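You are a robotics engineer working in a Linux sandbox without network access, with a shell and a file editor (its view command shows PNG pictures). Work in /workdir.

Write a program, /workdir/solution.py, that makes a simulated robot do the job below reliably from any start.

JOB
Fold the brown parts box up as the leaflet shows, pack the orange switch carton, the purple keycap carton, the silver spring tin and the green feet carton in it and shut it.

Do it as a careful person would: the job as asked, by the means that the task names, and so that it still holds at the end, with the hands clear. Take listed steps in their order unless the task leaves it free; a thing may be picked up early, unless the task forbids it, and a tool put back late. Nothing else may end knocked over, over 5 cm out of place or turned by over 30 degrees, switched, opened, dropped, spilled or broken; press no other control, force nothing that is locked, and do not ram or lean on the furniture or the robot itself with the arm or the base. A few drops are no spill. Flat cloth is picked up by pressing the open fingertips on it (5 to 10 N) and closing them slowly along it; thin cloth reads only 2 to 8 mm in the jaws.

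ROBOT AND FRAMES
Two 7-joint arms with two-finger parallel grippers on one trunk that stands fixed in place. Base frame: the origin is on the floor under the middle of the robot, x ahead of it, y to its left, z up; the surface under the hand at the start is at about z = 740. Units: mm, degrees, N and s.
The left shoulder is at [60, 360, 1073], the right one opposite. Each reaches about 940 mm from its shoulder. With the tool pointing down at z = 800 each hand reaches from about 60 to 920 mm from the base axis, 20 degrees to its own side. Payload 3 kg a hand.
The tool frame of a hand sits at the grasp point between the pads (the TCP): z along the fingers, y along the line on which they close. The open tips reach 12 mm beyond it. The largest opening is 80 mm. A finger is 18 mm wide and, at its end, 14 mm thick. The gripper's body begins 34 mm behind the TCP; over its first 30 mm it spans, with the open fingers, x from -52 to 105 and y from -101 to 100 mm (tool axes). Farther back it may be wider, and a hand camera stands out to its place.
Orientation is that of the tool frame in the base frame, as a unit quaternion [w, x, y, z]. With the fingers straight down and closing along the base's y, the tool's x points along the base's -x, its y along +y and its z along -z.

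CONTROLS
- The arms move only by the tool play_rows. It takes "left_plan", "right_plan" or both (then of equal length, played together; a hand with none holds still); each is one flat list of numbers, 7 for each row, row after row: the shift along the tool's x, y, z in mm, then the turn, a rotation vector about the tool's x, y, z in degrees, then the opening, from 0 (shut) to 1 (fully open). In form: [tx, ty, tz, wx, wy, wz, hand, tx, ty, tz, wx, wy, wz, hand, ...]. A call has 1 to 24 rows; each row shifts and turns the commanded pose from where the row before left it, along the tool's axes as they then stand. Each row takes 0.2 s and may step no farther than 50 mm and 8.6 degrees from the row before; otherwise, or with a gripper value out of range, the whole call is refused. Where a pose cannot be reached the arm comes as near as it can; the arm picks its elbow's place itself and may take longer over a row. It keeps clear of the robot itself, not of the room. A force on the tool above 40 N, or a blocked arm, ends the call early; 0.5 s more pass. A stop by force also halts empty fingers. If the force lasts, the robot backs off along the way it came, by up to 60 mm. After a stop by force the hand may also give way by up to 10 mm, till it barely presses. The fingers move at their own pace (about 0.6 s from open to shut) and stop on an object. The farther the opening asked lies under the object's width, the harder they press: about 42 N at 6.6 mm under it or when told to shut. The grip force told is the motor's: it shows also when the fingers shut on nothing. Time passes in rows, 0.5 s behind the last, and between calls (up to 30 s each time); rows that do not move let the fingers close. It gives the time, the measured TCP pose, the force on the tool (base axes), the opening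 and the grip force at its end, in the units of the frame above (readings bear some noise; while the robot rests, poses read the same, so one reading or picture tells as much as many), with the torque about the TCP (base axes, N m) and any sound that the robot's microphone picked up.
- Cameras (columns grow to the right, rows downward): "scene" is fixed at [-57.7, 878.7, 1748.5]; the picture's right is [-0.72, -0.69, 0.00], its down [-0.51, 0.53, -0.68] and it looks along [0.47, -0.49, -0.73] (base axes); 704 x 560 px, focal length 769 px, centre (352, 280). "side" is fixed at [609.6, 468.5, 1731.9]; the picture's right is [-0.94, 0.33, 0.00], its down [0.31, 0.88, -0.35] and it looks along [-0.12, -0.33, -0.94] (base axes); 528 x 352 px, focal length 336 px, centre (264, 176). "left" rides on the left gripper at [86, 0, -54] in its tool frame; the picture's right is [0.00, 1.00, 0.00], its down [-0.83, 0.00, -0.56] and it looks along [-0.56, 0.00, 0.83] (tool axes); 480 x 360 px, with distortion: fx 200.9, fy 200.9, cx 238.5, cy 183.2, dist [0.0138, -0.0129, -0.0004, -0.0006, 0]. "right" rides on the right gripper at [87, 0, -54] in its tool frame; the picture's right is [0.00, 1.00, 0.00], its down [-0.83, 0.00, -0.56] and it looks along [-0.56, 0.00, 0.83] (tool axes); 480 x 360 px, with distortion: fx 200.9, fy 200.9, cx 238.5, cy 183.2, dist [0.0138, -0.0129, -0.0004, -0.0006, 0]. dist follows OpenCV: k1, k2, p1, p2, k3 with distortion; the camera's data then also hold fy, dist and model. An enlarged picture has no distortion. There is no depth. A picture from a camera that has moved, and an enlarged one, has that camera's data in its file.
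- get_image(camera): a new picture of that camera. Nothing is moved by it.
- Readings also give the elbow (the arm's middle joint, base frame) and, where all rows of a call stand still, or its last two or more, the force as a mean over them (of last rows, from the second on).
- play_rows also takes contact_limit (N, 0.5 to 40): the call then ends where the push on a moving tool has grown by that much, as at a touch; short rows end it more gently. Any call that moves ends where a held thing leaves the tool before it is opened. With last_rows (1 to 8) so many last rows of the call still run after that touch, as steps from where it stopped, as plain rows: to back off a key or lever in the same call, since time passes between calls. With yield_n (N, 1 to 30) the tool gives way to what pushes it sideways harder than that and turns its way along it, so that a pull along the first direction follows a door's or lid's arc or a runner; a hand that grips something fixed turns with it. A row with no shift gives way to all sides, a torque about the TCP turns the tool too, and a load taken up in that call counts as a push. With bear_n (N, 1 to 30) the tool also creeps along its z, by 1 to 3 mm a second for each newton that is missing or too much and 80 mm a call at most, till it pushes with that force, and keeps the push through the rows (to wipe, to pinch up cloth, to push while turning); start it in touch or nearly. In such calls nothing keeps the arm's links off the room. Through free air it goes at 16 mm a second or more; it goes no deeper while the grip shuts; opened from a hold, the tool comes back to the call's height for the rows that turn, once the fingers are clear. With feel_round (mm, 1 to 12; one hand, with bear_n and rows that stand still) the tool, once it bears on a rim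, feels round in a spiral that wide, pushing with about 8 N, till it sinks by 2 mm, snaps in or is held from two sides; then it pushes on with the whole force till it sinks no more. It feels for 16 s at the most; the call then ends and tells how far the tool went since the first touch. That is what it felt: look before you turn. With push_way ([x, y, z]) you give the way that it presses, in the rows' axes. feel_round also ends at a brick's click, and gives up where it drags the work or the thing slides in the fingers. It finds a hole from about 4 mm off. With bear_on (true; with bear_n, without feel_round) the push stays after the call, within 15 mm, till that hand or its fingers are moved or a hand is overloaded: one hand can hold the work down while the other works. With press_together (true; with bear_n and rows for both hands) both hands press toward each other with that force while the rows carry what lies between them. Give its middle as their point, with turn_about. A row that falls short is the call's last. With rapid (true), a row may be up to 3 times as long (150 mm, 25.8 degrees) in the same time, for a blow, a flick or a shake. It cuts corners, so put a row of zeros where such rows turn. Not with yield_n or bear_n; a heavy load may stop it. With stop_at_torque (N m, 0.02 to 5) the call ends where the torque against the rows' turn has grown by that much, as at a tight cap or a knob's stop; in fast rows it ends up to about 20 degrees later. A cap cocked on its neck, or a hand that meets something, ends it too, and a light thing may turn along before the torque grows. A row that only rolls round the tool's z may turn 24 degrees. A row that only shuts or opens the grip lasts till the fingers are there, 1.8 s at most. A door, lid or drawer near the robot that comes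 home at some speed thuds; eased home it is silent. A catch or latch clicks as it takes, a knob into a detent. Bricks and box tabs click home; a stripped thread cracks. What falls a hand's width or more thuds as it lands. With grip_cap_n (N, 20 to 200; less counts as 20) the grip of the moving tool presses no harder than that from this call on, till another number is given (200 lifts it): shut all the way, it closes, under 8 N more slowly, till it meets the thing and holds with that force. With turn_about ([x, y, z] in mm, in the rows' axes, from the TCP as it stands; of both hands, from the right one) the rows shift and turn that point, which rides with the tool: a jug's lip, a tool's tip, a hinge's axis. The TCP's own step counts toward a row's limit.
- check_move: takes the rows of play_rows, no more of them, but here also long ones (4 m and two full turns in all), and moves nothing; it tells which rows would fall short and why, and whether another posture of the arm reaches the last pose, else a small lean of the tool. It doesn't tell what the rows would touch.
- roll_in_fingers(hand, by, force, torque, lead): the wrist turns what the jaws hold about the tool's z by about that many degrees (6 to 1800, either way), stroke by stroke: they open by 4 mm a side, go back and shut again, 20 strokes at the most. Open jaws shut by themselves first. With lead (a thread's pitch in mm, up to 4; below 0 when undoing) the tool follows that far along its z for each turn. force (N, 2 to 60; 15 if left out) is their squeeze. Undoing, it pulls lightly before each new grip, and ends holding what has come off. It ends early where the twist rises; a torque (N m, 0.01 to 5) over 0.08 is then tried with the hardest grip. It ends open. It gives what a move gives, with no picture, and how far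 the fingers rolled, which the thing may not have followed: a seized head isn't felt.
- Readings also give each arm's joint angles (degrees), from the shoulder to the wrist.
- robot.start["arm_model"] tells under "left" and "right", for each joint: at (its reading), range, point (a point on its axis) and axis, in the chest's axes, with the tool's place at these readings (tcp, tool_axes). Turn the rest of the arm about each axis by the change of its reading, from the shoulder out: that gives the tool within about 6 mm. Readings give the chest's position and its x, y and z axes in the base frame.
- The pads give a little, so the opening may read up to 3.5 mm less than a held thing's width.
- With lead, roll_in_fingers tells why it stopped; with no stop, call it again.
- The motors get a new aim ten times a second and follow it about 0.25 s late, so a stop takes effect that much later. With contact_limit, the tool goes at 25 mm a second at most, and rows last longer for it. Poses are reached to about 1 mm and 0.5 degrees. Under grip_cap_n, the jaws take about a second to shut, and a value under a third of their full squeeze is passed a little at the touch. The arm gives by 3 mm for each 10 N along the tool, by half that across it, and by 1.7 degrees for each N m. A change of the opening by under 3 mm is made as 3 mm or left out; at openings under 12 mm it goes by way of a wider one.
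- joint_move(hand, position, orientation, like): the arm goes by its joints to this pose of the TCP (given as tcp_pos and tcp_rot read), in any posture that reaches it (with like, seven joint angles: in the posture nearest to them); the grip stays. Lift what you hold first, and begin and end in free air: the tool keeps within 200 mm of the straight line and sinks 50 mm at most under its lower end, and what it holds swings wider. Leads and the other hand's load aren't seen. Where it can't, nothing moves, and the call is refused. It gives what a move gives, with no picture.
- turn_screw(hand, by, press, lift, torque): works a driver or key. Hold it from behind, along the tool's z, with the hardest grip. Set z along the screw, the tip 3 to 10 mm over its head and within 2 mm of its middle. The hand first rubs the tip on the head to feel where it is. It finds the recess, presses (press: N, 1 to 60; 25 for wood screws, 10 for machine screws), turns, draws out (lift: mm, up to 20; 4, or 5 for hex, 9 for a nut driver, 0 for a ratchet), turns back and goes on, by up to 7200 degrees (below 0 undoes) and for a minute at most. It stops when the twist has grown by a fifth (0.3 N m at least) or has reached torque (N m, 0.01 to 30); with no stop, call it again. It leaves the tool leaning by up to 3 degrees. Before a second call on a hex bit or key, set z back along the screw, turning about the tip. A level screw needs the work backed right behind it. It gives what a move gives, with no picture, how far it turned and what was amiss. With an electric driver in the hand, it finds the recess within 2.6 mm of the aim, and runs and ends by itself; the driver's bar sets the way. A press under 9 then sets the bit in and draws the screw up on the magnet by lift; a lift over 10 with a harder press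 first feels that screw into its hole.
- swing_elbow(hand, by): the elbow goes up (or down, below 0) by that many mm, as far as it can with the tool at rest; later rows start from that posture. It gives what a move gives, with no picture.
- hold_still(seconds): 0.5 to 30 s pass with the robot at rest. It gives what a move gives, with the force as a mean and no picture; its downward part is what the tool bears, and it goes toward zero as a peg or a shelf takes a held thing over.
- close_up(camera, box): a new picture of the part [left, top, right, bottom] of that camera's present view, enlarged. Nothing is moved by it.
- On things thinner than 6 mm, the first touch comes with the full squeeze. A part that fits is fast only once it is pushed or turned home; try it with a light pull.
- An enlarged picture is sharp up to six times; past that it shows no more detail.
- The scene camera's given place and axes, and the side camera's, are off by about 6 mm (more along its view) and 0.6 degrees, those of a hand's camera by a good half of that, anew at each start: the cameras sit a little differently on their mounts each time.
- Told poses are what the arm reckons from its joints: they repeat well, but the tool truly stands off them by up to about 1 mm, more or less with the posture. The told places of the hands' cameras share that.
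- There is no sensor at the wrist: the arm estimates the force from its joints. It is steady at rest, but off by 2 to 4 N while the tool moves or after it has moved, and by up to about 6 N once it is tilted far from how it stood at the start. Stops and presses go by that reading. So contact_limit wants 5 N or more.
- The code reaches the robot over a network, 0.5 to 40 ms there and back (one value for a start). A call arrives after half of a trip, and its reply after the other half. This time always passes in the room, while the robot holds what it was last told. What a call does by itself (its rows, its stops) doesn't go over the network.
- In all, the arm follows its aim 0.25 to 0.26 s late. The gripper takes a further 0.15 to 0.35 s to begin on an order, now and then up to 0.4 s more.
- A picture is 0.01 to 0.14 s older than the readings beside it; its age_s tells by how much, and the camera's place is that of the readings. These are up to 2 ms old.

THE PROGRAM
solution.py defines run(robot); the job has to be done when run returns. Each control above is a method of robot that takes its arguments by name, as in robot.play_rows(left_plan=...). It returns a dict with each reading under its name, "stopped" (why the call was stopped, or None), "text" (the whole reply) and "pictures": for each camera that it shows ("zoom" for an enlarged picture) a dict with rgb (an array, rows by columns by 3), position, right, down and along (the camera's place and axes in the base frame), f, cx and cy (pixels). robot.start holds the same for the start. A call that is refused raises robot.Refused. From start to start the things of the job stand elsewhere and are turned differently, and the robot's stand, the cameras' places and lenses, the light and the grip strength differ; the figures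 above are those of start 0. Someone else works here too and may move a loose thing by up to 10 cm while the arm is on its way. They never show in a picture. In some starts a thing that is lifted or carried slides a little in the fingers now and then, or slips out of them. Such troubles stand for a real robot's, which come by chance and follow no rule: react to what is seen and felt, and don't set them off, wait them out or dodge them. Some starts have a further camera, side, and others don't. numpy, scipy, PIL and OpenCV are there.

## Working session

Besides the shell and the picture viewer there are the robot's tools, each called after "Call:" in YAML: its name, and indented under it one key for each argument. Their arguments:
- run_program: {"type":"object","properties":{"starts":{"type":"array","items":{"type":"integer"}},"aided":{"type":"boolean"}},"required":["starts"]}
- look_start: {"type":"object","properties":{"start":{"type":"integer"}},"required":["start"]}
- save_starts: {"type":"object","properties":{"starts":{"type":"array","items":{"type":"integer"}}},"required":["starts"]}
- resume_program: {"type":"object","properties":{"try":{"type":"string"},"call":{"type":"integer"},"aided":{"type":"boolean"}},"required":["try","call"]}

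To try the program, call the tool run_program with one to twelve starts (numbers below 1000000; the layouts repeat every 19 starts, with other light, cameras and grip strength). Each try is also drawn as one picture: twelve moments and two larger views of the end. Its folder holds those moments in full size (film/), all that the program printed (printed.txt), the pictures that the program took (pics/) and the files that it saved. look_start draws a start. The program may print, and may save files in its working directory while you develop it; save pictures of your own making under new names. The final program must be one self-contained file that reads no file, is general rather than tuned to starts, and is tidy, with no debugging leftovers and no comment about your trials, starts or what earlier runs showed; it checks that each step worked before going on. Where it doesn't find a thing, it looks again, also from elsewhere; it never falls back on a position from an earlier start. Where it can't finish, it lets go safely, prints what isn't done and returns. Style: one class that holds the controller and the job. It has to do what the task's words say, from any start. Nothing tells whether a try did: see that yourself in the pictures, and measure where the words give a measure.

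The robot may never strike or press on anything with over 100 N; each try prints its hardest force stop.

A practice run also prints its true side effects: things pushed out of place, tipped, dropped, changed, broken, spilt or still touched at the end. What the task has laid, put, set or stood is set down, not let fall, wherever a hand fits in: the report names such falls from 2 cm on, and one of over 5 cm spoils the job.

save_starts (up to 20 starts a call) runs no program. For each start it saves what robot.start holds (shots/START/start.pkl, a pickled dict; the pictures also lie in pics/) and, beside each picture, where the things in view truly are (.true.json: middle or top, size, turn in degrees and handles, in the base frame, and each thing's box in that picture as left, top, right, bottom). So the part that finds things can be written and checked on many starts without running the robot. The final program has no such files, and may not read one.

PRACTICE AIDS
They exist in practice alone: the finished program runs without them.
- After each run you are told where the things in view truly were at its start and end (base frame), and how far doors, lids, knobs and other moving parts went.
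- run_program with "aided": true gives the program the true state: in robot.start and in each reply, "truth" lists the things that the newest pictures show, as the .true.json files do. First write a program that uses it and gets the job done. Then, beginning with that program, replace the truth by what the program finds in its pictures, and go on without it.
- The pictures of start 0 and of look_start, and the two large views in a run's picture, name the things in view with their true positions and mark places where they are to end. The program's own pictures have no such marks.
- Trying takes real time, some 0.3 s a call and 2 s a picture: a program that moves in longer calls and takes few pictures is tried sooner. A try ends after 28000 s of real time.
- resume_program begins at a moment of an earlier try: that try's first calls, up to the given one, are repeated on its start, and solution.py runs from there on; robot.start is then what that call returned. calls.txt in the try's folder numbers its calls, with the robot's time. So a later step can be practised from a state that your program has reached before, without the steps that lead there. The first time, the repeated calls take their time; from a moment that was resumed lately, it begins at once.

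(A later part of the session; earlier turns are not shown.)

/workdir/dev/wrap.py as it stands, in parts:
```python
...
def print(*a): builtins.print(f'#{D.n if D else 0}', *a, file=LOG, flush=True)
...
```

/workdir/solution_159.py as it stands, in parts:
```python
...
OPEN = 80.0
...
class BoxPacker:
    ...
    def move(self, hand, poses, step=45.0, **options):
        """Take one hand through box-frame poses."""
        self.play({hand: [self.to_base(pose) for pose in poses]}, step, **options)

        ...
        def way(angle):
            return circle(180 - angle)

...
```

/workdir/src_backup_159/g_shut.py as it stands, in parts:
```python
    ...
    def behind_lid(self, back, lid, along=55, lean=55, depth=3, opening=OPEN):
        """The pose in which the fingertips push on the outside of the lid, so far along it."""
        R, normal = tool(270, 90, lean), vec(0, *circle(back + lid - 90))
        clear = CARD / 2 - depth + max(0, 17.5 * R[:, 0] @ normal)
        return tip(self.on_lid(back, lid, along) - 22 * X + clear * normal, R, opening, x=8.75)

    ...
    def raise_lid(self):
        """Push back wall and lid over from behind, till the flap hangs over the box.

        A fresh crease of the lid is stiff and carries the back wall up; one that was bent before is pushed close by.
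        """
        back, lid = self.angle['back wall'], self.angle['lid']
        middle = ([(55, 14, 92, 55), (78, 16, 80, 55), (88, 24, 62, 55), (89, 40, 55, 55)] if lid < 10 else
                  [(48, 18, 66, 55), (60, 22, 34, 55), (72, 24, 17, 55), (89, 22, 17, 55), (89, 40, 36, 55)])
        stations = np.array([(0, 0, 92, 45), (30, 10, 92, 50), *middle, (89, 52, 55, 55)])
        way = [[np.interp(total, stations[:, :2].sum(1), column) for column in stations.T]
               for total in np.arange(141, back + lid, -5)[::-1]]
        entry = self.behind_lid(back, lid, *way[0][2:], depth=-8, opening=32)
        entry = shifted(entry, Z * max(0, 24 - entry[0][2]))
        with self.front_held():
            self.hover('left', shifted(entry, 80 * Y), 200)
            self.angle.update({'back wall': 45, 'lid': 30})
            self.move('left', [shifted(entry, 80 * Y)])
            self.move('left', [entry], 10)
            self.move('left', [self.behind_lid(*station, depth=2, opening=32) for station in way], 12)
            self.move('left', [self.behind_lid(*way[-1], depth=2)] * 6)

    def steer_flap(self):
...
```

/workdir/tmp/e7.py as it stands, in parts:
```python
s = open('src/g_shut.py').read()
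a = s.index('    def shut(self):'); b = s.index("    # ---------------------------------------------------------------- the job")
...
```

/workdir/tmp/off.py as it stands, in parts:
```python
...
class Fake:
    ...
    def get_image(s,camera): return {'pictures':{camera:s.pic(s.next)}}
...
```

```bash
cd /workdir && for d in 159_start9011 158_start8023; do echo $d; awk 'NR>=22 && NR<=63{printf "%s:%.1f:%s ", $1,$2-p,substr($4,1,1)} {p=$2}' runs/$d/calls.txt; echo; done; grep -n "def lift_edge" -B1 -A32 solution_159.py; grep -n "def pinning" -A12 solution_159.py; grep -n "def room" -A26 solution_159.py
```

```text
159_start9011
22:1.7:p 23:4.4:p 24:2.7:p 25:0.0:g 26:0.0:g 27:1.2:p 28:1.5:p 29:1.5:p 30:1.1:p 31:1.7:p 32:1.9:p 33:1.9:p 34:3.1:p 35:0.9:p 36:0.7:p 37:0.9:p 38:1.9:p 39:1.1:p 40:0.9:p 41:1.9:p 42:4.5:p 43:0.1:g 44:0.0:g 45:2.3:j 46:1.6:j 47:1.8:j 48:1.6:j 49:0.1:c 50:1.7:p 51:2.2:p 52:2.5:p 53:0.0:g 54:0.0:g 55:1.2:p 56:1.5:p 57:1.5:p 58:0.7:p 59:1.1:p 60:1.2:p 61:1.9:p 62:3.2:p 63:3.1:p 
158_start8023
22:2.0:p 23:4.3:p 24:2.7:p 25:0.1:g 26:0.0:g 27:1.4:p 28:1.5:p 29:1.6:p 30:1.1:p 31:0.9:p 32:1.2:p 33:1.9:p 34:3.2:p 35:3.2:p 36:2.7:p 37:0.9:p 38:1.8:p 39:0.7:p 40:0.8:p 41:5.4:p 42:3.3:p 43:4.5:h 44:2.6:p 45:1.6:p 46:2.0:p 47:0.7:p 48:1.2:p 49:1.1:p 50:1.6:p 51:1.5:p 52:1.2:p 53:3.9:p 54:1.7:p 55:4.4:p 56:7.5:h 57:3.3:p 58:0.8:p 59:1.9:p 60:1.1:p 61:2.3:p 62:0.0:g 63:0.0:g 
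1025-
1026:    def lift_edge(self, role):
1027-        """Press a pad against the edge of a flat panel and carry the edge up round its crease, twice."""
1028-        hand, s, length, at = role.worker, role.sign, role.length, partial(self.on_edge, role)
1029-
1030-        def arc(radius, angles, **how):
1031-            return [at(radius * circle(a)[0], table + radius * circle(a)[1], **how) for a in angles]
1032-
1033-        self.hover(hand, at(length + 45, 0))
1034-        self.move(hand, [at(length + 6, 15), at(length + 6, 5)])
1035-        self.move(hand, [at(length + 6, -1.5)], 1)
1036-        table = self.lag(hand)[2] - 1.5
1037-        radius = length - 4.5
1038-        self.move(hand, [at(length + 6, table - 1), at(radius, table - 1)], 1)
1039-        radius -= np.clip(1.3 * (4.8 - s * self.lag(hand)[0]), 0, 4)
1040-        self.move(hand, [at(radius, table + up) for up in (-1, -1, 1, 3)] + arc(radius, range(8, 41, 4)), 5)
1041-        narrow = {'lean': 6, 'opening': 44}
1042-        self.move(hand, [at(length + 7, 30)] + [at(length + 7, up, **narrow) for up in (30, 30, 8)], 8)
1043-        radius = length - 5.5
1044-        self.move(hand, [at(length + 6, table + 3, **narrow)], 3)
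1045-        for _ in range(4):
1046-            self.move(hand, [at(radius, table + 3, **narrow)], 2)
1047-            if s * self.lag(hand)[0] > 1.2:
1048-                break
1049-            self.box[:2] = self.at(-2 * s * X)[:2]
1050-        self.move(hand, arc(radius, range(8, 81, 4), **narrow), 3)
1051-        self.wait(4)
1052-        self.move(hand, arc(radius + 3, (70, 60, 50), **narrow) + [at(length + 5, 0.7 * length, **narrow)], 8)
1053-        self.hover(hand, at(length + 45, 0, opening=0))
1054-
1055-    def crease(self, role):
1056-        """Push a raised panel well past upright and hold it there, so that it springs back to upright."""
1057-        hand, peak = role.worker, 140 if 'side' in role.name else 154
1058-        self.hover(hand, self.beside(role, 17))
999:    def pinning(role, x):
1000-        """The pose in which the holder's fingertips touch the flat card, x from its middle on the far side."""
1001-        away = role.outward + 180 + role.slant
1002-        y = min(role.y, 164)
1003-        x, lean = (62, 21) if role.slant else (x, 15)
1004-        spot = vec(-role.sign * x, y + 42 * heading(away)[1], CARD + 8.5 * circle(lean)[1])
1005-        return tip(spot, tool(away, away, lean), 48)
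1006-
1007-    @staticmethod
1008-    def on_edge(role, out, up, lean=2.5, opening=OPEN):
1009-        """The pose in which the worker's outer pad is so far out from the panel's crease and so high."""
1010-        spot = role.crease + vec(role.sign * out, 0, up)
1011-        return pad(spot, tool(role.camera, role.outward, lean), opening, role.outward)
978:    def room(self, role):
979-        """How well a role suits: arms apart and well within their limits, a free table, not tried in vain."""
980-        moves = [(hand, self.to_base(pose)) for hand, pose in self.rehearsal(role)]
981-        last = dict(moves[:-1])
982-        arms = [np.linspace((60, 360 * side), (last[hand][0] - WRIST * last[hand][1][:, 2])[:2], 20)
983-                for hand, side in HANDS.items()]
984-        apart = np.linalg.norm(arms[0][:, None] - arms[1], axis=2).min()
985-        strain = max(self.strain(hand, pose, 330) for hand, pose in moves)
986-        landing = self.at(self.on_edge(role, role.length + 60, 0)[0])
987-        crowded = max(0, self.edge + 10 - landing[0], self.tray + 15 - landing[1], landing[0] + 60 - self.leaflet)
988-        repeats = sum(1 + (tried[:2] == role[:2]) + (tried == role) for tried in self.tried if tried.name == role.name)
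989-        folded = max(0, 420 - self.reach(other(role.worker), last[other(role.worker)]))
990-        cramped = 3 * max(0, 50 - apart) + 3 * max(0, strain) + 0.1 * max(strain, -100) + 10 * crowded + 0.15 * folded
991-        skew = 0.3 * abs(role.slant) + 0.3 * abs(role.y) + 0.1 * abs(self.wrist(*moves[1])[2])
992-        return apart + 2 * self.angle[role.name] - cramped - skew - 25 * repeats
993-
994-    def waiting(self, role):
995-        camera = role.camera if self.angle[role.name] < 28 else role.outward
996-        return tip((role.sign * 195, role.y, 0), tool(camera), OPEN)
997-
998-    @staticmethod
999-    def pinning(role, x):
1000-        """The pose in which the holder's fingertips touch the flat card, x from its middle on the far side."""
1001-        away = role.outward + 180 + role.slant
1002-        y = min(role.y, 164)
1003-        x, lean = (62, 21) if role.slant else (x, 15)
1004-        spot = vec(-role.sign * x, y + 42 * heading(away)[1], CARD + 8.5 * circle(lean)[1])
```

```bash
cd /workdir && cat > solution.py <<'E'
def run(robot):
    s = robot.start
    print({k:s[k] for k in s if any(w in k for w in ('tcp_pos', 'wrist_force', 'ft_torque', 'joint angles', 'stopped'))})
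    for c in ('scene', 'side'):
        try: robot.get_image(camera=c)
        except robot.Refused: pass
E
```

```text
(no output)
```

Call:
resume_program:
  try: "159_start9011"
  call: 34

```text
start 9011: the program ran to its end; ended at 50 s after 2 calls; force stops 0; side effects: parts box is still touched; parts box right side is still touched; parts box left side is still touched; picture: runs/167_start9011/film.png
truly, at the start (base frame, mm): brown parts box middle [642.0, 201.0, 741.0], turned -47.0 degrees; orange switch carton middle [608.0, -155.0, 754.0], turned -15.0 degrees; brown parts box inside top [643.0, 203.0, 743.0], turned -47.0 degrees; purple keycap carton middle [675.0, -257.0, 753.0], turned -22.0 degrees; silver spring tin middle [580.0, -226.0, 753.0], turned -18.0 degrees; green feet carton middle [703.0, -186.0, 753.0], turned -12.0 degrees; blue order tray middle [639.0, -205.0, 746.0], turned -18.0 degrees; brown parts box front wall middle [578.0, 143.0, 741.0], turned to -0.0 degrees (shut 90.0, open 0.0); brown parts box right side middle [724.0, 113.0, 741.0], turned to 0.0 degrees (shut 90.0, open 0.0); brown parts box wall top middle [558.0, 124.0, 741.0], turned to -0.0 degrees (shut 90.0, open 0.0); brown parts box back wall middle [705.0, 260.0, 741.0], turned to -0.0 degrees (shut 90.0, open 0.0); brown parts box right front ear middle [660.0, 53.0, 741.0], turned to -0.0 degrees (shut 90.0, open 0.0); brown parts box inner wall middle [538.0, 105.0, 741.0], turned to -0.0 degrees (shut 90.0, open 0.0); brown parts box right back ear middle [787.0, 171.0, 741.0], turned to 0.0 degrees (shut 90.0, open 0.0); brown parts box left side middle [559.0, 290.0, 741.0], turned to 0.0 degrees (shut 90.0, open 0.0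); brown parts box left front ear middle [495.0, 231.0, 741.0], turned to -0.0 degrees (shut 90.0, open 0.0)
truly, at the end (base frame, mm): brown parts box middle [645.0, 202.0, 741.0], turned -47.0 degrees; orange switch carton middle [608.0, -155.0, 754.0], turned -15.0 degrees; brown parts box inside top [646.0, 203.0, 743.0], turned -47.0 degrees; purple keycap carton middle [675.0, -257.0, 753.0], turned -22.0 degrees; silver spring tin middle [580.0, -226.0, 753.0], turned -18.0 degrees; green feet carton middle [703.0, -186.0, 753.0], turned -12.0 degrees; brown parts box left side middle [562.0, 291.0, 741.0], turned to -0.0 degrees (shut 90.0, open 0.0); brown parts box left back ear middle [625.0, 349.0, 741.0], turned to 0.0 degrees (shut 90.0, open 0.0); brown parts box right side middle [727.0, 113.0, 741.0], turned to 0.0 degrees (shut 90.0, open 0.0); brown parts box right front ear middle [663.0, 54.0, 742.0], turned to 0.0 degrees (shut 90.0, open 0.0); brown parts box front wall middle [581.0, 143.0, 741.0], turned to 0.0 degrees (shut 90.0, open 0.0); brown parts box right back ear middle [790.0, 172.0, 742.0], turned to 0.0 degrees (shut 90.0, open 0.0); brown parts box back wall middle [708.0, 261.0, 741.0], turned to 0.0 degrees (shut 90.0, open 0.0); brown parts box left front ear middle [498.0, 231.0, 742.0], turned to 0.0 degrees (shut 90.0, open 0.0); brown parts box wall top middle [561.0, 124.0, 742.0], turned to -0.0 degrees (shut 90.0, open 0.0); brown parts box left lid wing middle [695.0, 398.0, 742.0], turned to -0.0 degrees (shut 90.0, open 0.0)
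truly, parts that move: brown parts box front wall turns from 90 (shut) to 0 (open) degrees: -0 at the start, -0 to -0 on the way, 0 at the end; brown parts box right side turns from 90 (shut) to 0 (open) degrees: 0 at the start, 0 to 0 on the way, 0 at the end; brown parts box wall top turns from 90 (shut) to 0 (open) degrees: -0 at the start, -0 to -0 on the way, -0 at the end; brown parts box back wall turns from 90 (shut) to 0 (open) degrees: -0 at the start, -0 to -0 on the way, 0 at the end; brown parts box right front ear turns from 90 (shut) to 0 (open) degrees: -0 at the start, -0 to -0 on the way, 0 at the end; brown parts box inner wall turns from 90 (shut) to 0 (open) degrees: -0 at the start, -0 to -0 on the way, -0 at the end; brown parts box right back ear turns from 90 (shut) to 0 (open) degrees: 0 at the start, 0 to 0 on the way, 0 at the end; brown parts box left side turns from 90 (shut) to 0 (open) degrees: 0 at the start, 0 to 0 on the way, -0 at the end
{'stopped': None, 'left_tcp_pos': [597.8, 302.1, 754.2], 'left_wrist_force': [-4.5, 7.1, 1.9], 'left_ft_torque': [0.07, 0.29, -0.21], 'left_joint angles': [-13.5, 34.9, 16.3, 126.4, -24.0, 20.0, 65.2], 'right_tcp_pos': [683.9, 150.9, 757.3], 'right_wrist_force': [-1.0, -4.0, 20.0], 'right_ft_torque': [0.17, 0.48, 0.11], 'right_joint angles': [23.0, 68.9, 22.1, 66.4, -11.7, 30.6, -34.7]}
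```

```bash
cd /workdir && python3 - <<'E'
f='src/g_shut.py'; s=open(f).read()
a="""            self.move('left', [self.behind_lid(*way[-1], depth=2)] * 6)
"""
b="""            self.move('left', [self.behind_lid(*way[-1], depth=2, opening=gap) for gap in np.linspace(36, OPEN, 12)])
"""
assert s.count(a)==1; open(f,'w').write(s.replace(a,b))
E
cat src/*.py > solution.py && python3 -m py_compile solution.py && awk 'length>120' solution.py; diff solution.py solution_159.py; cp solution.py solution_168.py; cp -r src src_backup_168
```

```text
1486c1486
<             self.move('left', [self.behind_lid(*way[-1], depth=2, opening=gap) for gap in np.linspace(36, OPEN, 12)])
---
>             self.move('left', [self.behind_lid(*way[-1], depth=2)] * 6)
```

Call:
run_program:
  starts: [9016,9017,9018,9019,9020,9021,9022,9023,9024,9025]

```text
start 9016: the program ran to its end; ended at 992 s after 588 calls; force stops 0; side effects: none; picture: runs/168_start9016/film.png
truly, at the start (base frame, mm): brown parts box middle [512.0, 193.0, 741.0], turned 0.0 degrees; orange switch carton middle [486.0, -265.0, 754.0], turned -167.0 degrees; brown parts box inside top [512.0, 195.0, 743.0], turned 0.0 degrees; purple keycap carton middle [380.0, -207.0, 753.0], turned -174.0 degrees; silver spring tin middle [478.0, -190.0, 753.0], turned -170.0 degrees; green feet carton middle [388.0, -283.0, 753.0], turned -164.0 degrees; blue order tray middle [435.0, -236.0, 746.0], turned -170.0 degrees; brown parts box right side middle [633.0, 194.0, 741.0], turned to 0.0 degrees (shut 90.0, open 0.0); brown parts box right back ear middle [633.0, 279.0, 741.0], turned to 0.0 degrees (shut 90.0, open 0.0); brown parts box right front ear middle [633.0, 106.0, 741.0],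 turned to -0.0 degrees (shut 90.0, open 0.0); parts box leaflet middle [886.0, 249.0, 873.0], turned -96.0 degrees; brown parts box back wall middle [512.0, 280.0, 741.0], turned to -0.0 degrees (shut 90.0, open 0.0); brown parts box right lid wing middle [621.0, 364.0, 741.0], turned to 0.0 degrees (shut 90.0, open 0.0); brown parts box front wall middle [512.0, 107.0, 741.0], turned to -0.0 degrees (shut 90.0, open 0.0); teal t-shirt middle [479.0, -536.0, 786.0], its own corners (two of the hem, then the upper outer ends) [[577.0, -579.0, 742.0], [545.0, -560.0, 741.0], [576.0, -496.0, 770.0], [575.0, -510.0, 744.0]], the middle of its top edge [420.0, -515.0, 819.0], 12% lying open; brown parts box wall top middle [512.0, 79.0, 741.0], turned to -0.0 degrees (shut 90.0, open 0.0)
truly, at the end (base frame, mm): brown parts box middle [502.0, 151.0, 741.0], turned -24.0 degrees; orange switch carton middle [512.0, 174.0, 753.0], turned 156.0 degrees; brown parts box inside top [502.0, 152.0, 743.0], turned -24.0 degrees; purple keycap carton middle [492.0, 132.0, 752.0], turned 156.0 degrees; silver spring tin middle [559.0, 123.0, 752.0], turned -169.0 degrees; green feet carton middle [444.0, 178.0, 752.0], turned 66.0 degrees; brown parts box wall top middle [478.0, 97.0, 791.0], turned to 86.9 degrees (shut 90.0, open 0.0); brown parts box front wall middle [476.0, 94.0, 766.0], turned to 89.4 degrees (shut 90.0, open 0.0); brown parts box inner wall middle [479.0, 101.0, 767.0], turned to 92.3 degrees (shut 90.0, open 0.0); brown parts box lid flap middle [481.0, 105.0, 767.0], turned to 85.6 degrees (shut 90.0, open 0.0); brown parts box lid middle [505.0, 157.0, 789.0], turned to 94.1 degrees (shut 90.0, open 0.0); brown parts box right lid wing middle [587.0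, 117.0, 771.0], turned to 90.3 degrees (shut 90.0, open 0.0); brown parts box right side middle [590.0, 111.0, 766.0], turned to 89.6 degrees (shut 90.0, open 0.0); brown parts box left back ear middle [463.0, 232.0, 766.0], turned to 89.4 degrees (shut 90.0, open 0.0); brown parts box left front ear middle [416.0, 125.0, 766.0], turned to 89.6 degrees (shut 90.0, open 0.0); brown parts box back wall middle [527.0, 208.0, 766.0], turned to 87.5 degrees (shut 90.0, open 0.0)
truly, parts that move: brown parts box right side turns from 90 (shut) to 0 (open) degrees: 0 at the start, 0 to 138.2 on the way, 89.6 at the end; brown parts box right back ear turns from 90 (shut) to 0 (open) degrees: 0 at the start, -7.6 to 145.4 on the way, 89.6 at the end; brown parts box right front ear turns from 90 (shut) to 0 (open) degrees: -0 at the start, -7.6 to 144.8 on the way, 89.6 at the end; brown parts box back wall turns from 90 (shut) to 0 (open) degrees: -0 at the start, -1 to 90.5 on the way, 87.5 at the end; brown parts box right lid wing turns from 90 (shut) to 0 (open) degrees: 0 at the start, 0 to 153.4 on the way, 90.3 at the end; brown parts box front wall turns from 90 (shut) to 0 (open) degrees: -0 at the start, -0 to 91.2 on the way, 89.4 at the end; brown parts box wall top turns from 90 (shut) to 0 (open) degrees: -0 at the start, -0 to 92.3 on the way, 86.9 at the end; brown parts box lid turns from 90 (shut) to 0 (open) degrees: -0 at the start, -0.5 to 94.1 on the way, 94.1 at the end
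The box is folded, packed and shut.

start 9017: the program ran to its end; ended at 988 s after 587 calls; force stops 0; side effects: none; picture: runs/168_start9017/film.png
truly, at the start (base frame, mm): brown parts box middle [491.0, 319.0, 741.0], turned 23.0 degrees; orange switch carton middle [462.0, -117.0, 754.0], turned 15.0 degrees; brown parts box inside top [490.0, 320.0, 743.0], turned 23.0 degrees; purple keycap carton middle [570.0, -171.0, 753.0], turned 8.0 degrees; silver spring tin middle [473.0, -192.0, 753.0], turned 12.0 degrees; green feet carton middle [559.0, -96.0, 753.0], turned 18.0 degrees; brown parts box right front ear middle [636.0, 285.0, 741.0], turned to -0.0 degrees (shut 90.0, open 0.0); brown parts box right side middle [602.0, 366.0, 741.0], turned to 0.0 degrees (shut 90.0, open 0.0); brown parts box front wall middle [524.0, 239.0, 741.0], turned to -0.0 degrees (shut 90.0, open 0.0); brown parts box wall top middle [535.0, 214.0, 741.0], turned to -0.0 degrees (shut 90.0, open 0.0); brown parts box inner wall middle [546.0, 188.0, 741.0], turned to -0.0 degrees (shut 90.0, open 0.0); blue order tray middle [514.0, -145.0, 746.0], turned 12.0 degrees; brown parts box right back ear middle [569.0, 445.0, 741.0], turned to 0.0 degrees (shut 90.0, open 0.0); brown parts box back wall middle [457.0, 398.0, 741.0], turned to -0.0 degrees (shut 90.0, open 0.0); brown parts box left front ear middle [413.0, 191.0, 741.0], turned to -0.0 degrees (shut 90.0, open 0.0); brown parts box left side middle [379.0, 272.0, 741.0], turned to 0.0 degrees (shut 90.0, open 0.0)
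truly, at the end (base frame, mm): brown parts box middle [498.0, 150.0, 741.0], turned -24.0 degrees; orange switch carton middle [508.0, 173.0, 753.0], turned -23.0 degrees; brown parts box inside top [499.0, 151.0, 743.0], turned -24.0 degrees; purple keycap carton middle [489.0, 130.0, 752.0], turned -24.0 degrees; silver spring tin middle [555.0, 122.0, 752.0], turned 13.0 degrees; green feet carton middle [439.0, 174.0, 752.0], turned -114.0 degrees; brown parts box wall top middle [474.0, 96.0, 791.0], turned to 87.5 degrees (shut 90.0, open 0.0); brown parts box right front ear middle [536.0, 69.0, 766.0], turned to 89.6 degrees (shut 90.0, open 0.0); brown parts box front wall middle [473.0, 93.0, 766.0], turned to 89.4 degrees (shut 90.0, open 0.0); brown parts box inner wall middle [476.0, 100.0, 767.0], turned to 91.7 degrees (shut 90.0, open 0.0); brown parts box lid flap middle [478.0, 104.0, 765.0], turned to 84.4 degrees (shut 90.0, open 0.0); brown parts box lid middle [501.0, 156.0, 788.0], turned to 95.3 degrees (shut 90.0, open 0.0); brown parts box right lid wing middle [584.0, 117.0, 770.0], turned to 91.2 degrees (shut 90.0, open 0.0); brown parts box right side middle [586.0, 110.0, 766.0], turned to 89.8 degrees (shut 90.0, open 0.0); brown parts box left front ear middle [413.0, 124.0, 766.0], turned to 89.6 degrees (shut 90.0, open 0.0); brown parts box left back ear middle [459.0, 231.0, 766.0], turned to 89.5 degrees (shut 90.0, open 0.0)
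truly, parts that move: brown parts box right front ear turns from 90 (shut) to 0 (open) degrees: -0 at the start, -8.7 to 144.8 on the way, 89.6 at the end; brown parts box right side turns from 90 (shut) to 0 (open) degrees: 0 at the start, 0 to 138.7 on the way, 89.8 at the end; brown parts box front wall turns from 90 (shut) to 0 (open) degrees: -0 at the start, -0 to 91.1 on the way, 89.4 at the end; brown parts box wall top turns from 90 (shut) to 0 (open) degrees: -0 at the start, -0 to 94.6 on the way, 87.5 at the end; brown parts box inner wall turns from 90 (shut) to 0 (open) degrees: -0 at the start, -0 to 108 on the way, 91.7 at the end; brown parts box right back ear turns from 90 (shut) to 0 (open) degrees: 0 at the start, -8.7 to 145.4 on the way, 89.3 at the end; brown parts box back wall turns from 90 (shut) to 0 (open) degrees: -0 at the start, -1 to 91 on the way, 87.6 at the end; brown parts box left front ear turns from 90 (shut) to 0 (open) degrees: -0 at the start, -13.1 to 145.4 on the way, 89.6 at the end
The box is folded, packed and shut.

start 9018: the program ran to its end; ended at 1020 s after 610 calls; force stops 0; side effects: none; picture: runs/168_start9018/film.png
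truly, at the start (base frame, mm): brown parts box middle [597.0, 182.0, 741.0], turned -14.0 degrees; orange switch carton middle [589.0, -191.0, 754.0], turned -155.0 degrees; brown parts box inside top [597.0, 184.0, 743.0], turned -14.0 degrees; purple keycap carton middle [473.0, -156.0, 753.0], turned -162.0 degrees; silver spring tin middle [565.0, -119.0, 753.0], turned -158.0 degrees; green feet carton middle [496.0, -229.0, 753.0], turned -152.0 degrees; blue order tray middle [533.0, -173.0, 746.0], turned -158.0 degrees; brown parts box back wall middle [617.0, 266.0, 741.0], turned to -0.0 degrees (shut 90.0, open 0.0); brown parts box left back ear middle [500.0, 294.0, 741.0], turned to 0.0 degrees (shut 90.0, open 0.0); brown parts box lid middle [637.0, 345.0, 741.0], turned to -0.0 degrees (shut 90.0, open 0.0); brown parts box left side middle [479.0, 211.0, 741.0], turned to 0.0 degrees (shut 90.0, open 0.0); brown parts box left lid wing middle [531.0, 374.0, 741.0], turned to 0.0 degrees (shut 90.0, open 0.0); brown parts box right back ear middle [735.0, 237.0, 741.0], turned to 0.0 degrees (shut 90.0, open 0.0); brown parts box front wall middle [576.0, 98.0, 741.0], turned to -0.0 degrees (shut 90.0, open 0.0); brown parts box right side middle [714.0, 153.0, 741.0], turned to 0.0 degrees (shut 90.0, open 0.0); brown parts box right lid wing middle [744.0, 321.0, 741.0], turned to 0.0 degrees (shut 90.0, open 0.0)
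truly, at the end (base frame, mm): brown parts box middle [499.0, 150.0, 741.0], turned -24.0 degrees; orange switch carton middle [509.0, 172.0, 753.0], turned 156.0 degrees; brown parts box inside top [500.0, 151.0, 743.0], turned -24.0 degrees; purple keycap carton middle [489.0, 129.0, 752.0], turned 156.0 degrees; silver spring tin middle [556.0, 121.0, 752.0], turned -157.0 degrees; green feet carton middle [439.0, 176.0, 752.0], turned 65.0 degrees; brown parts box wall top middle [475.0, 96.0, 791.0], turned to 87.4 degrees (shut 90.0, open 0.0); brown parts box right front ear middle [537.0, 69.0, 766.0], turned to 89.6 degrees (shut 90.0, open 0.0); brown parts box front wall middle [474.0, 93.0, 766.0], turned to 89.4 degrees (shut 90.0, open 0.0); brown parts box inner wall middle [477.0, 100.0, 767.0], turned to 91.8 degrees (shut 90.0, open 0.0); brown parts box lid flap middle [479.0, 104.0, 767.0], turned to 85.6 degrees (shut 90.0, open 0.0); brown parts box lid middle [502.0, 156.0, 789.0], turned to 94.1 degrees (shut 90.0, open 0.0); brown parts box right lid wing middle [585.0, 117.0, 771.0], turned to 89.4 degrees (shut 90.0, open 0.0); brown parts box right side middle [587.0, 111.0, 766.0], turned to 89.5 degrees (shut 90.0, open 0.0); brown parts box left front ear middle [414.0, 124.0, 766.0], turned to 89.6 degrees (shut 90.0, open 0.0); brown parts box left back ear middle [459.0, 231.0, 766.0], turned to 89.4 degrees (shut 90.0, open 0.0)
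truly, parts that move: brown parts box back wall turns from 90 (shut) to 0 (open) degrees: -0 at the start, -1.1 to 90.7 on the way, 87.5 at the end; brown parts box left back ear turns from 90 (shut) to 0 (open) degrees: 0 at the start, -7.1 to 145.6 on the way, 89.4 at the end; brown parts box lid turns from 90 (shut) to 0 (open) degrees: -0 at the start, -0.4 to 94.1 on the way, 94.1 at the end; brown parts box left side turns from 90 (shut) to 0 (open) degrees: 0 at the start, 0 to 138 on the way, 89.5 at the end; brown parts box left lid wing turns from 90 (shut) to 0 (open) degrees: 0 at the start, 0 to 154.1 on the way, 90.8 at the end; brown parts box right back ear turns from 90 (shut) to 0 (open) degrees: 0 at the start, -9.8 to 145.6 on the way, 89.6 at the end; brown parts box front wall turns from 90 (shut) to 0 (open) degrees: -0 at the start, -0 to 91.1 on the way, 89.4 at the end; brown parts box right side turns from 90 (shut) to 0 (open) degrees: 0 at the start, 0 to 139.3 on the way, 89.5 at the end
pack the purple keycap carton: the purple keycap carton has moved
The box is folded, packed and shut.

start 9019: the program ran to its end; ended at 988 s after 588 calls; force stops 0; side effects: none; picture: runs/168_start9019/film.png
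truly, at the start (base frame, mm): brown parts box middle [464.0, 283.0, 741.0], turned -43.0 degrees; orange switch carton middle [452.0, -113.0, 754.0], turned -62.0 degrees; brown parts box inside top [465.0, 284.0, 743.0], turned -43.0 degrees; purple keycap carton middle [423.0, -231.0, 753.0], turned -69.0 degrees; silver spring tin middle [381.0, -140.0, 753.0], turned -65.0 degrees; green feet carton middle [494.0, -204.0, 753.0], turned -59.0 degrees; brown parts box right back ear middle [611.0, 264.0, 741.0], turned to 0.0 degrees (shut 90.0, open 0.0); brown parts box right side middle [553.0, 201.0, 741.0], turned to 0.0 degrees (shut 90.0, open 0.0); brown parts box right lid wing middle [660.0, 333.0, 741.0], turned to 0.0 degrees (shut 90.0, open 0.0); brown parts box right front ear middle [493.0, 137.0, 741.0], turned to -0.0 degrees (shut 90.0, open 0.0); brown parts box back wall middle [523.0, 346.0, 741.0], turned to -0.0 degrees (shut 90.0, open 0.0); brown parts box lid middle [578.0, 406.0, 741.0], turned to -0.0 degrees (shut 90.0, open 0.0); brown parts box front wall middle [405.0, 220.0, 741.0], turned to -0.0 degrees (shut 90.0, open 0.0); blue order tray middle [436.0, -169.0, 746.0], turned -65.0 degrees; brown parts box wall top middle [387.0, 199.0, 741.0], turned to -0.0 degrees (shut 90.0, open 0.0); parts box leaflet middle [901.0, 177.0, 873.0], turned -81.0 degrees
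truly, at the end (base frame, mm): brown parts box middle [501.0, 149.0, 741.0], turned -24.0 degrees; orange switch carton middle [512.0, 172.0, 753.0], turned 155.0 degrees; brown parts box inside top [502.0, 150.0, 743.0], turned -24.0 degrees; purple keycap carton middle [492.0, 131.0, 752.0], turned -25.0 degrees; silver spring tin middle [558.0, 120.0, 752.0], turned -65.0 degrees; green feet carton middle [444.0, 176.0, 752.0], turned -115.0 degrees; brown parts box wall top middle [477.0, 95.0, 791.0], turned to 85.6 degrees (shut 90.0, open 0.0); brown parts box right front ear middle [538.0, 68.0, 766.0], turned to 89.6 degrees (shut 90.0, open 0.0); brown parts box front wall middle [475.0, 92.0, 766.0], turned to 89.4 degrees (shut 90.0, open 0.0); brown parts box inner wall middle [478.0, 99.0, 767.0], turned to 93.5 degrees (shut 90.0, open 0.0); brown parts box lid flap middle [480.0, 103.0, 767.0], turned to 85.5 degrees (shut 90.0, open 0.0); brown parts box lid middle [504.0, 155.0, 789.0], turned to 94.2 degrees (shut 90.0, open 0.0); brown parts box right lid wing middle [587.0, 115.0, 771.0], turned to 89.4 degrees (shut 90.0, open 0.0); brown parts box right side middle [589.0, 109.0, 766.0], turned to 89.6 degrees (shut 90.0, open 0.0); brown parts box left front ear middle [415.0, 123.0, 766.0], turned to 89.6 degrees (shut 90.0, open 0.0); brown parts box left back ear middle [462.0, 231.0, 766.0], turned to 89.4 degrees (shut 90.0, open 0.0)
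truly, parts that move: brown parts box right back ear turns from 90 (shut) to 0 (open) degrees: 0 at the start, -6.5 to 145.2 on the way, 89.4 at the end; brown parts box right side turns from 90 (shut) to 0 (open) degrees: 0 at the start, 0 to 137.7 on the way, 89.6 at the end; brown parts box right lid wing turns from 90 (shut) to 0 (open) degrees: 0 at the start, 0 to 151.8 on the way, 89.4 at the end; brown parts box right front ear turns from 90 (shut) to 0 (open) degrees: -0 at the start, -6.5 to 145 on the way, 89.6 at the end; brown parts box back wall turns from 90 (shut) to 0 (open) degrees: -0 at the start, -1.1 to 90.7 on the way, 87.5 at the end; brown parts box lid turns from 90 (shut) to 0 (open) degrees: -0 at the start, -0.4 to 94.3 on the way, 94.2 at the end; brown parts box front wall turns from 90 (shut) to 0 (open) degrees: -0 at the start, -0 to 91.2 on the way, 89.4 at the end; brown parts box wall top turns from 90 (shut) to 0 (open) degrees: -0 at the start, -0 to 86.6 on the way, 85.6 at the end
The box is folded, packed and shut.

start 9020: the program ran to its end; ended at 977 s after 588 calls; force stops 0; side effects: none; picture: runs/168_start9020/film.png
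truly, at the start (base frame, mm): brown parts box middle [526.0, 215.0, 741.0], turned -62.0 degrees; orange switch carton middle [463.0, -165.0, 754.0], turned 113.0 degrees; brown parts box inside top [528.0, 215.0, 743.0], turned -62.0 degrees; purple keycap carton middle [502.0, -50.0, 753.0], turned 106.0 degrees; silver spring tin middle [536.0, -144.0, 753.0], turned 110.0 degrees; green feet carton middle [429.0, -71.0, 753.0], turned 116.0 degrees; brown parts box back wall middle [603.0, 255.0, 741.0], turned to -0.0 degrees (shut 90.0, open 0.0); brown parts box lid middle [674.0, 293.0, 741.0], turned to -0.0 degrees (shut 90.0, open 0.0); brown parts box right lid wing middle [728.0, 198.0, 741.0], turned to 0.0 degrees (shut 90.0, open 0.0); brown parts box right back ear middle [659.0, 148.0, 741.0], turned to 0.0 degrees (shut 90.0, open 0.0); brown parts box lid flap middle [742.0, 329.0, 741.0], turned to 0.0 degrees (shut 90.0, open 0.0); blue order tray middle [483.0, -110.0, 746.0], turned 110.0 degrees; brown parts box left lid wing middle [625.0, 392.0, 741.0], turned to 0.0 degrees (shut 90.0, open 0.0); brown parts box left back ear middle [545.0, 362.0, 741.0], turned to 0.0 degrees (shut 90.0, open 0.0); brown parts box right side middle [583.0, 108.0, 741.0], turned to 0.0 degrees (shut 90.0, open 0.0); brown parts box left side middle [469.0, 321.0, 741.0], turned to 0.0 degrees (shut 90.0, open 0.0)
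truly, at the end (base frame, mm): brown parts box middle [500.0, 155.0, 741.0], turned -24.0 degrees; orange switch carton middle [510.0, 178.0, 753.0], turned -24.0 degrees; brown parts box inside top [500.0, 156.0, 743.0], turned -24.0 degrees; purple keycap carton middle [490.0, 136.0, 752.0], turned 156.0 degrees; silver spring tin middle [557.0, 127.0, 752.0], turned 111.0 degrees; green feet carton middle [443.0, 182.0, 752.0], turned 66.0 degrees; brown parts box wall top middle [476.0, 101.0, 791.0], turned to 86.9 degrees (shut 90.0, open 0.0); brown parts box right front ear middle [538.0, 74.0, 766.0], turned to 89.6 degrees (shut 90.0, open 0.0); brown parts box front wall middle [475.0, 98.0, 766.0], turned to 89.4 degrees (shut 90.0, open 0.0); brown parts box lid flap middle [480.0, 109.0, 769.0], turned to 86.5 degrees (shut 90.0, open 0.0); brown parts box inner wall middle [478.0, 105.0, 767.0], turned to 92.3 degrees (shut 90.0, open 0.0); brown parts box lid middle [503.0, 161.0, 790.0], turned to 93.2 degrees (shut 90.0, open 0.0); brown parts box right lid wing middle [586.0, 122.0, 772.0], turned to 89.8 degrees (shut 90.0, open 0.0); brown parts box right side middle [588.0, 116.0, 766.0], turned to 89.4 degrees (shut 90.0, open 0.0); blue order tray middle [483.0, -110.0, 746.0], turned 110.0 degrees; brown parts box left front ear middle [414.0, 128.0, 766.0], turned to 89.6 degrees (shut 90.0, open 0.0)
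truly, parts that move: brown parts box back wall turns from 90 (shut) to 0 (open) degrees: -0 at the start, -1.1 to 91 on the way, 87.4 at the end; brown parts box lid turns from 90 (shut) to 0 (open) degrees: -0 at the start, -0.6 to 93.2 on the way, 93.2 at the end; brown parts box right lid wing turns from 90 (shut) to 0 (open) degrees: 0 at the start, 0 to 152.8 on the way, 89.8 at the end; brown parts box right back ear turns from 90 (shut) to 0 (open) degrees: 0 at the start, -7.5 to 145.4 on the way, 89.5 at the end; brown parts box lid flap turns from 90 (shut) to 0 (open) degrees: 0 at the start, 0 to 117.1 on the way, 86.5 at the end; brown parts box left lid wing turns from 90 (shut) to 0 (open) degrees: 0 at the start, 0 to 155 on the way, 91.1 at the end; brown parts box left back ear turns from 90 (shut) to 0 (open) degrees: 0 at the start, -11.9 to 145.6 on the way, 89.4 at the end; brown parts box right side turns from 90 (shut) to 0 (open) degrees: 0 at the start, 0 to 138.2 on the way, 89.4 at the end
The box is folded, packed and shut.

start 9021: the program ran to its end; ended at 1030 s after 609 calls; force stops 0; side effects: none; picture: runs/168_start9021/film.png
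truly, at the start (base frame, mm): brown parts box middle [456.0, 42.0, 741.0], turned -15.0 degrees; orange switch carton middle [457.0, -306.0, 754.0], turned 79.0 degrees; brown parts box inside top [457.0, 44.0, 743.0], turned -15.0 degrees; purple keycap carton middle [553.0, -231.0, 753.0], turned 72.0 degrees; silver spring tin middle [529.0, -328.0, 753.0], turned 76.0 degrees; green feet carton middle [480.0, -208.0, 753.0], turned 82.0 degrees; brown parts box right side middle [573.0, 10.0, 741.0], turned to 0.0 degrees (shut 90.0, open 0.0); brown parts box right back ear middle [596.0, 93.0, 741.0], turned to 0.0 degrees (shut 90.0, open 0.0); brown parts box right front ear middle [550.0, -74.0, 741.0], turned to -0.0 degrees (shut 90.0, open 0.0); blue order tray middle [504.0, -271.0, 746.0], turned 76.0 degrees; brown parts box right lid wing middle [607.0, 177.0, 741.0], turned to 0.0 degrees (shut 90.0, open 0.0); parts box leaflet middle [896.0, 157.0, 873.0], turned -100.0 degrees; brown parts box back wall middle [479.0, 125.0, 741.0], turned to -0.0 degrees (shut 90.0, open 0.0); brown parts box front wall middle [433.0, -41.0, 741.0], turned to -0.0 degrees (shut 90.0, open 0.0); brown parts box wall top middle [426.0, -68.0, 741.0], turned to -0.0 degrees (shut 90.0, open 0.0); brown parts box inner wall middle [419.0, -94.0, 741.0], turned to -0.0 degrees (shut 90.0, open 0.0)
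truly, at the end (base frame, mm): brown parts box middle [501.0, 150.0, 741.0], turned -24.0 degrees; orange switch carton middle [514.0, 174.0, 753.0], turned -24.0 degrees; brown parts box inside top [502.0, 152.0, 743.0], turned -24.0 degrees; purple keycap carton middle [492.0, 131.0, 752.0], turned -24.0 degrees; silver spring tin middle [558.0, 122.0, 752.0], turned 77.0 degrees; green feet carton middle [445.0, 175.0, 752.0], turned -114.0 degrees; brown parts box wall top middle [477.0, 97.0, 791.0], turned to 85.5 degrees (shut 90.0, open 0.0); brown parts box right front ear middle [539.0, 69.0, 766.0], turned to 89.6 degrees (shut 90.0, open 0.0); brown parts box front wall middle [476.0, 94.0, 766.0], turned to 89.4 degrees (shut 90.0, open 0.0); brown parts box inner wall middle [479.0, 100.0, 767.0], turned to 93.6 degrees (shut 90.0, open 0.0); brown parts box lid flap middle [481.0, 104.0, 767.0], turned to 85.4 degrees (shut 90.0, open 0.0); brown parts box lid middle [504.0, 157.0, 789.0], turned to 94.3 degrees (shut 90.0, open 0.0); brown parts box right lid wing middle [587.0, 117.0, 771.0], turned to 89.3 degrees (shut 90.0, open 0.0); brown parts box right side middle [590.0, 111.0, 766.0], turned to 89.6 degrees (shut 90.0, open 0.0); brown parts box left back ear middle [462.0, 232.0, 766.0], turned to 89.5 degrees (shut 90.0, open 0.0); brown parts box left front ear middle [416.0, 124.0, 766.0], turned to 89.6 degrees (shut 90.0, open 0.0)
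truly, parts that move: brown parts box right side turns from 90 (shut) to 0 (open) degrees: 0 at the start, 0 to 138 on the way, 89.6 at the end; brown parts box right back ear turns from 90 (shut) to 0 (open) degrees: 0 at the start, -7.1 to 144.8 on the way, 89.5 at the end; brown parts box right front ear turns from 90 (shut) to 0 (open) degrees: -0 at the start, -7.1 to 145.5 on the way, 89.6 at the end; brown parts box right lid wing turns from 90 (shut) to 0 (open) degrees: 0 at the start, 0 to 151.6 on the way, 89.3 at the end; brown parts box back wall turns from 90 (shut) to 0 (open) degrees: -0 at the start, -1.1 to 90.6 on the way, 87.5 at the end; brown parts box front wall turns from 90 (shut) to 0 (open) degrees: -0 at the start, -0 to 91.2 on the way, 89.4 at the end; brown parts box wall top turns from 90 (shut) to 0 (open) degrees: -0 at the start, -0 to 86.9 on the way, 85.5 at the end; brown parts box inner wall turns from 90 (shut) to 0 (open) degrees: -0 at the start, -0 to 109.5 on the way, 93.6 at the end
pack the orange switch carton: the orange switch carton has moved
The box is folded, packed and shut.

start 9022: the program ran to its end; ended at 1001 s after 601 calls; force stops 0; side effects: none; picture: runs/168_start9022/film.png
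truly, at the start (base frame, mm): brown parts box middle [435.0, 203.0, 741.0], turned -80.0 degrees; orange switch carton middle [447.0, -159.0, 754.0], turned 101.0 degrees; brown parts box inside top [436.0, 204.0, 743.0], turned -80.0 degrees; purple keycap carton middle [508.0, -54.0, 753.0], turned 94.0 degrees; silver spring tin middle [522.0, -153.0, 753.0], turned 98.0 degrees; green feet carton middle [432.0, -60.0, 753.0], turned 104.0 degrees; brown parts box lid middle [600.0, 231.0, 741.0], turned to -0.0 degrees (shut 90.0, open 0.0); brown parts box left lid wing middle [584.0, 340.0, 741.0], turned to 0.0 degrees (shut 90.0, open 0.0); brown parts box lid flap middle [675.0, 244.0, 741.0], turned to 0.0 degrees (shut 90.0, open 0.0); blue order tray middle [478.0, -109.0, 746.0], turned 98.0 degrees; brown parts box back wall middle [520.0, 218.0, 741.0], turned to -0.0 degrees (shut 90.0, open 0.0); brown parts box left back ear middle [499.0, 337.0, 741.0], turned to 0.0 degrees (shut 90.0, open 0.0); brown parts box right lid wing middle [621.0, 123.0, 741.0], turned to 0.0 degrees (shut 90.0, open 0.0); parts box leaflet middle [896.0, 246.0, 873.0], turned -98.0 degrees; brown parts box right back ear middle [539.0, 98.0, 741.0], turned to 0.0 degrees (shut 90.0, open 0.0); brown parts box left side middle [415.0, 323.0, 741.0], turned to 0.0 degrees (shut 90.0, open 0.0)
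truly, at the end (base frame, mm): brown parts box middle [501.0, 150.0, 741.0], turned -24.0 degrees; orange switch carton middle [509.0, 174.0, 753.0], turned -24.0 degrees; brown parts box inside top [501.0, 151.0, 743.0], turned -24.0 degrees; purple keycap carton middle [491.0, 131.0, 752.0], turned 155.0 degrees; silver spring tin middle [557.0, 122.0, 752.0], turned 99.0 degrees; green feet carton middle [442.0, 176.0, 752.0], turned 66.0 degrees; brown parts box wall top middle [477.0, 96.0, 791.0], turned to 87.2 degrees (shut 90.0, open 0.0); brown parts box right front ear middle [538.0, 69.0, 766.0], turned to 89.6 degrees (shut 90.0, open 0.0); brown parts box front wall middle [475.0, 93.0, 766.0], turned to 89.4 degrees (shut 90.0, open 0.0); brown parts box inner wall middle [478.0, 100.0, 767.0], turned to 92.0 degrees (shut 90.0, open 0.0); brown parts box lid flap middle [480.0, 104.0, 765.0], turned to 84.4 degrees (shut 90.0, open 0.0); brown parts box lid middle [504.0, 156.0, 788.0], turned to 95.3 degrees (shut 90.0, open 0.0); brown parts box right lid wing middle [587.0, 117.0, 770.0], turned to 89.9 degrees (shut 90.0, open 0.0); brown parts box right side middle [589.0, 110.0, 766.0], turned to 89.8 degrees (shut 90.0, open 0.0); blue order tray middle [478.0, -109.0, 746.0], turned 98.0 degrees; brown parts box left back ear middle [461.0, 231.0, 766.0], turned to 89.6 degrees (shut 90.0, open 0.0)
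truly, parts that move: brown parts box lid turns from 90 (shut) to 0 (open) degrees: -0 at the start, -0.4 to 95.3 on the way, 95.3 at the end; brown parts box left lid wing turns from 90 (shut) to 0 (open) degrees: 0 at the start, 0 to 153 on the way, 89.9 at the end; brown parts box lid flap turns from 90 (shut) to 0 (open) degrees: 0 at the start, -0.1 to 116.5 on the way, 84.4 at the end; brown parts box back wall turns from 90 (shut) to 0 (open) degrees: -0 at the start, -1.1 to 90.6 on the way, 87.6 at the end; brown parts box left back ear turns from 90 (shut) to 0 (open) degrees: 0 at the start, -9.5 to 145.5 on the way, 89.6 at the end; brown parts box right lid wing turns from 90 (shut) to 0 (open) degrees: 0 at the start, 0 to 152.6 on the way, 89.9 at the end; brown parts box right back ear turns from 90 (shut) to 0 (open) degrees: 0 at the start, -7.1 to 145.5 on the way, 89.4 at the end; brown parts box left side turns from 90 (shut) to 0 (open) degrees: 0 at the start, 0 to 139.1 on the way, 89.8 at the end
The box is folded, packed and shut.

start 9023: the program ran to its end; ended at 998 s after 588 calls; force stops 0; side effects: none; picture: runs/168_start9023/film.png
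truly, at the start (base frame, mm): brown parts box middle [484.0, 248.0, 741.0], turned 44.0 degrees; orange switch carton middle [415.0, -222.0, 754.0], turned 107.0 degrees; brown parts box inside top [483.0, 249.0, 743.0], turned 44.0 degrees; purple keycap carton middle [466.0, -111.0, 753.0], turned 100.0 degrees; silver spring tin middle [490.0, -208.0, 753.0], turned 104.0 degrees; green feet carton middle [391.0, -125.0, 753.0], turned 110.0 degrees; blue order tray middle [441.0, -169.0, 746.0], turned 104.0 degrees; brown parts box front wall middle [544.0, 186.0, 741.0], turned to -0.0 degrees (shut 90.0, open 0.0); brown parts box wall top middle [563.0, 166.0, 741.0], turned to -0.0 degrees (shut 90.0, open 0.0); brown parts box back wall middle [425.0, 310.0, 741.0], turned to -0.0 degrees (shut 90.0, open 0.0); brown parts box left side middle [397.0, 164.0, 741.0], turned to 0.0 degrees (shut 90.0, open 0.0); brown parts box inner wall middle [582.0, 146.0, 741.0], turned to -0.0 degrees (shut 90.0, open 0.0); brown parts box left front ear middle [458.0, 101.0, 741.0], turned to -0.0 degrees (shut 90.0, open 0.0); brown parts box right side middle [572.0, 332.0, 741.0], turned to 0.0 degrees (shut 90.0, open 0.0); brown parts box left back ear middle [338.0, 226.0, 741.0], turned to 0.0 degrees (shut 90.0, open 0.0); brown parts box right front ear middle [632.0, 269.0, 741.0], turned to -0.0 degrees (shut 90.0, open 0.0)
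truly, at the end (base frame, mm): brown parts box middle [498.0, 149.0, 741.0], turned -24.0 degrees; orange switch carton middle [508.0, 173.0, 753.0], turned -24.0 degrees; brown parts box inside top [499.0, 150.0, 743.0], turned -24.0 degrees; purple keycap carton middle [489.0, 129.0, 752.0], turned 156.0 degrees; silver spring tin middle [556.0, 122.0, 752.0], turned 105.0 degrees; green feet carton middle [440.0, 176.0, 752.0], turned 66.0 degrees; brown parts box wall top middle [475.0, 95.0, 791.0], turned to 87.2 degrees (shut 90.0, open 0.0); brown parts box right front ear middle [536.0, 68.0, 766.0], turned to 89.6 degrees (shut 90.0, open 0.0); brown parts box front wall middle [473.0, 92.0, 766.0], turned to 89.4 degrees (shut 90.0, open 0.0); brown parts box inner wall middle [476.0, 99.0, 767.0], turned to 92.0 degrees (shut 90.0, open 0.0); brown parts box lid flap middle [478.0, 103.0, 767.0], turned to 85.4 degrees (shut 90.0, open 0.0); brown parts box lid middle [501.0, 155.0, 789.0], turned to 94.3 degrees (shut 90.0, open 0.0); brown parts box right lid wing middle [585.0, 116.0, 771.0], turned to 89.6 degrees (shut 90.0, open 0.0); brown parts box right side middle [587.0, 109.0, 766.0], turned to 89.5 degrees (shut 90.0, open 0.0); brown parts box left front ear middle [413.0, 123.0, 766.0], turned to 89.6 degrees (shut 90.0, open 0.0); brown parts box left back ear middle [459.0, 230.0, 766.0], turned to 89.5 degrees (shut 90.0, open 0.0)
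truly, parts that move: brown parts box front wall turns from 90 (shut) to 0 (open) degrees: -0 at the start, -0 to 91.1 on the way, 89.4 at the end; brown parts box wall top turns from 90 (shut) to 0 (open) degrees: -0 at the start, -0 to 93.9 on the way, 87.2 at the end; brown parts box back wall turns from 90 (shut) to 0 (open) degrees: -0 at the start, -1 to 91 on the way, 87.5 at the end; brown parts box left side turns from 90 (shut) to 0 (open) degrees: 0 at the start, 0 to 139.8 on the way, 89.5 at the end; brown parts box inner wall turns from 90 (shut) to 0 (open) degrees: -0 at the start, -0 to 110 on the way, 92 at the end; brown parts box left front ear turns from 90 (shut) to 0 (open) degrees: -0 at the start, -10.9 to 144.6 on the way, 89.6 at the end; brown parts box right side turns from 90 (shut) to 0 (open) degrees: 0 at the start, 0 to 139.1 on the way, 89.5 at the end; brown parts box left back ear turns from 90 (shut) to 0 (open) degrees: 0 at the start, -10.9 to 145.3 on the way, 89.5 at the end
The box is folded, packed and shut.

start 9024: the program ran to its end; ended at 987 s after 589 calls; force stops 0; side effects: none; picture: runs/168_start9024/film.png
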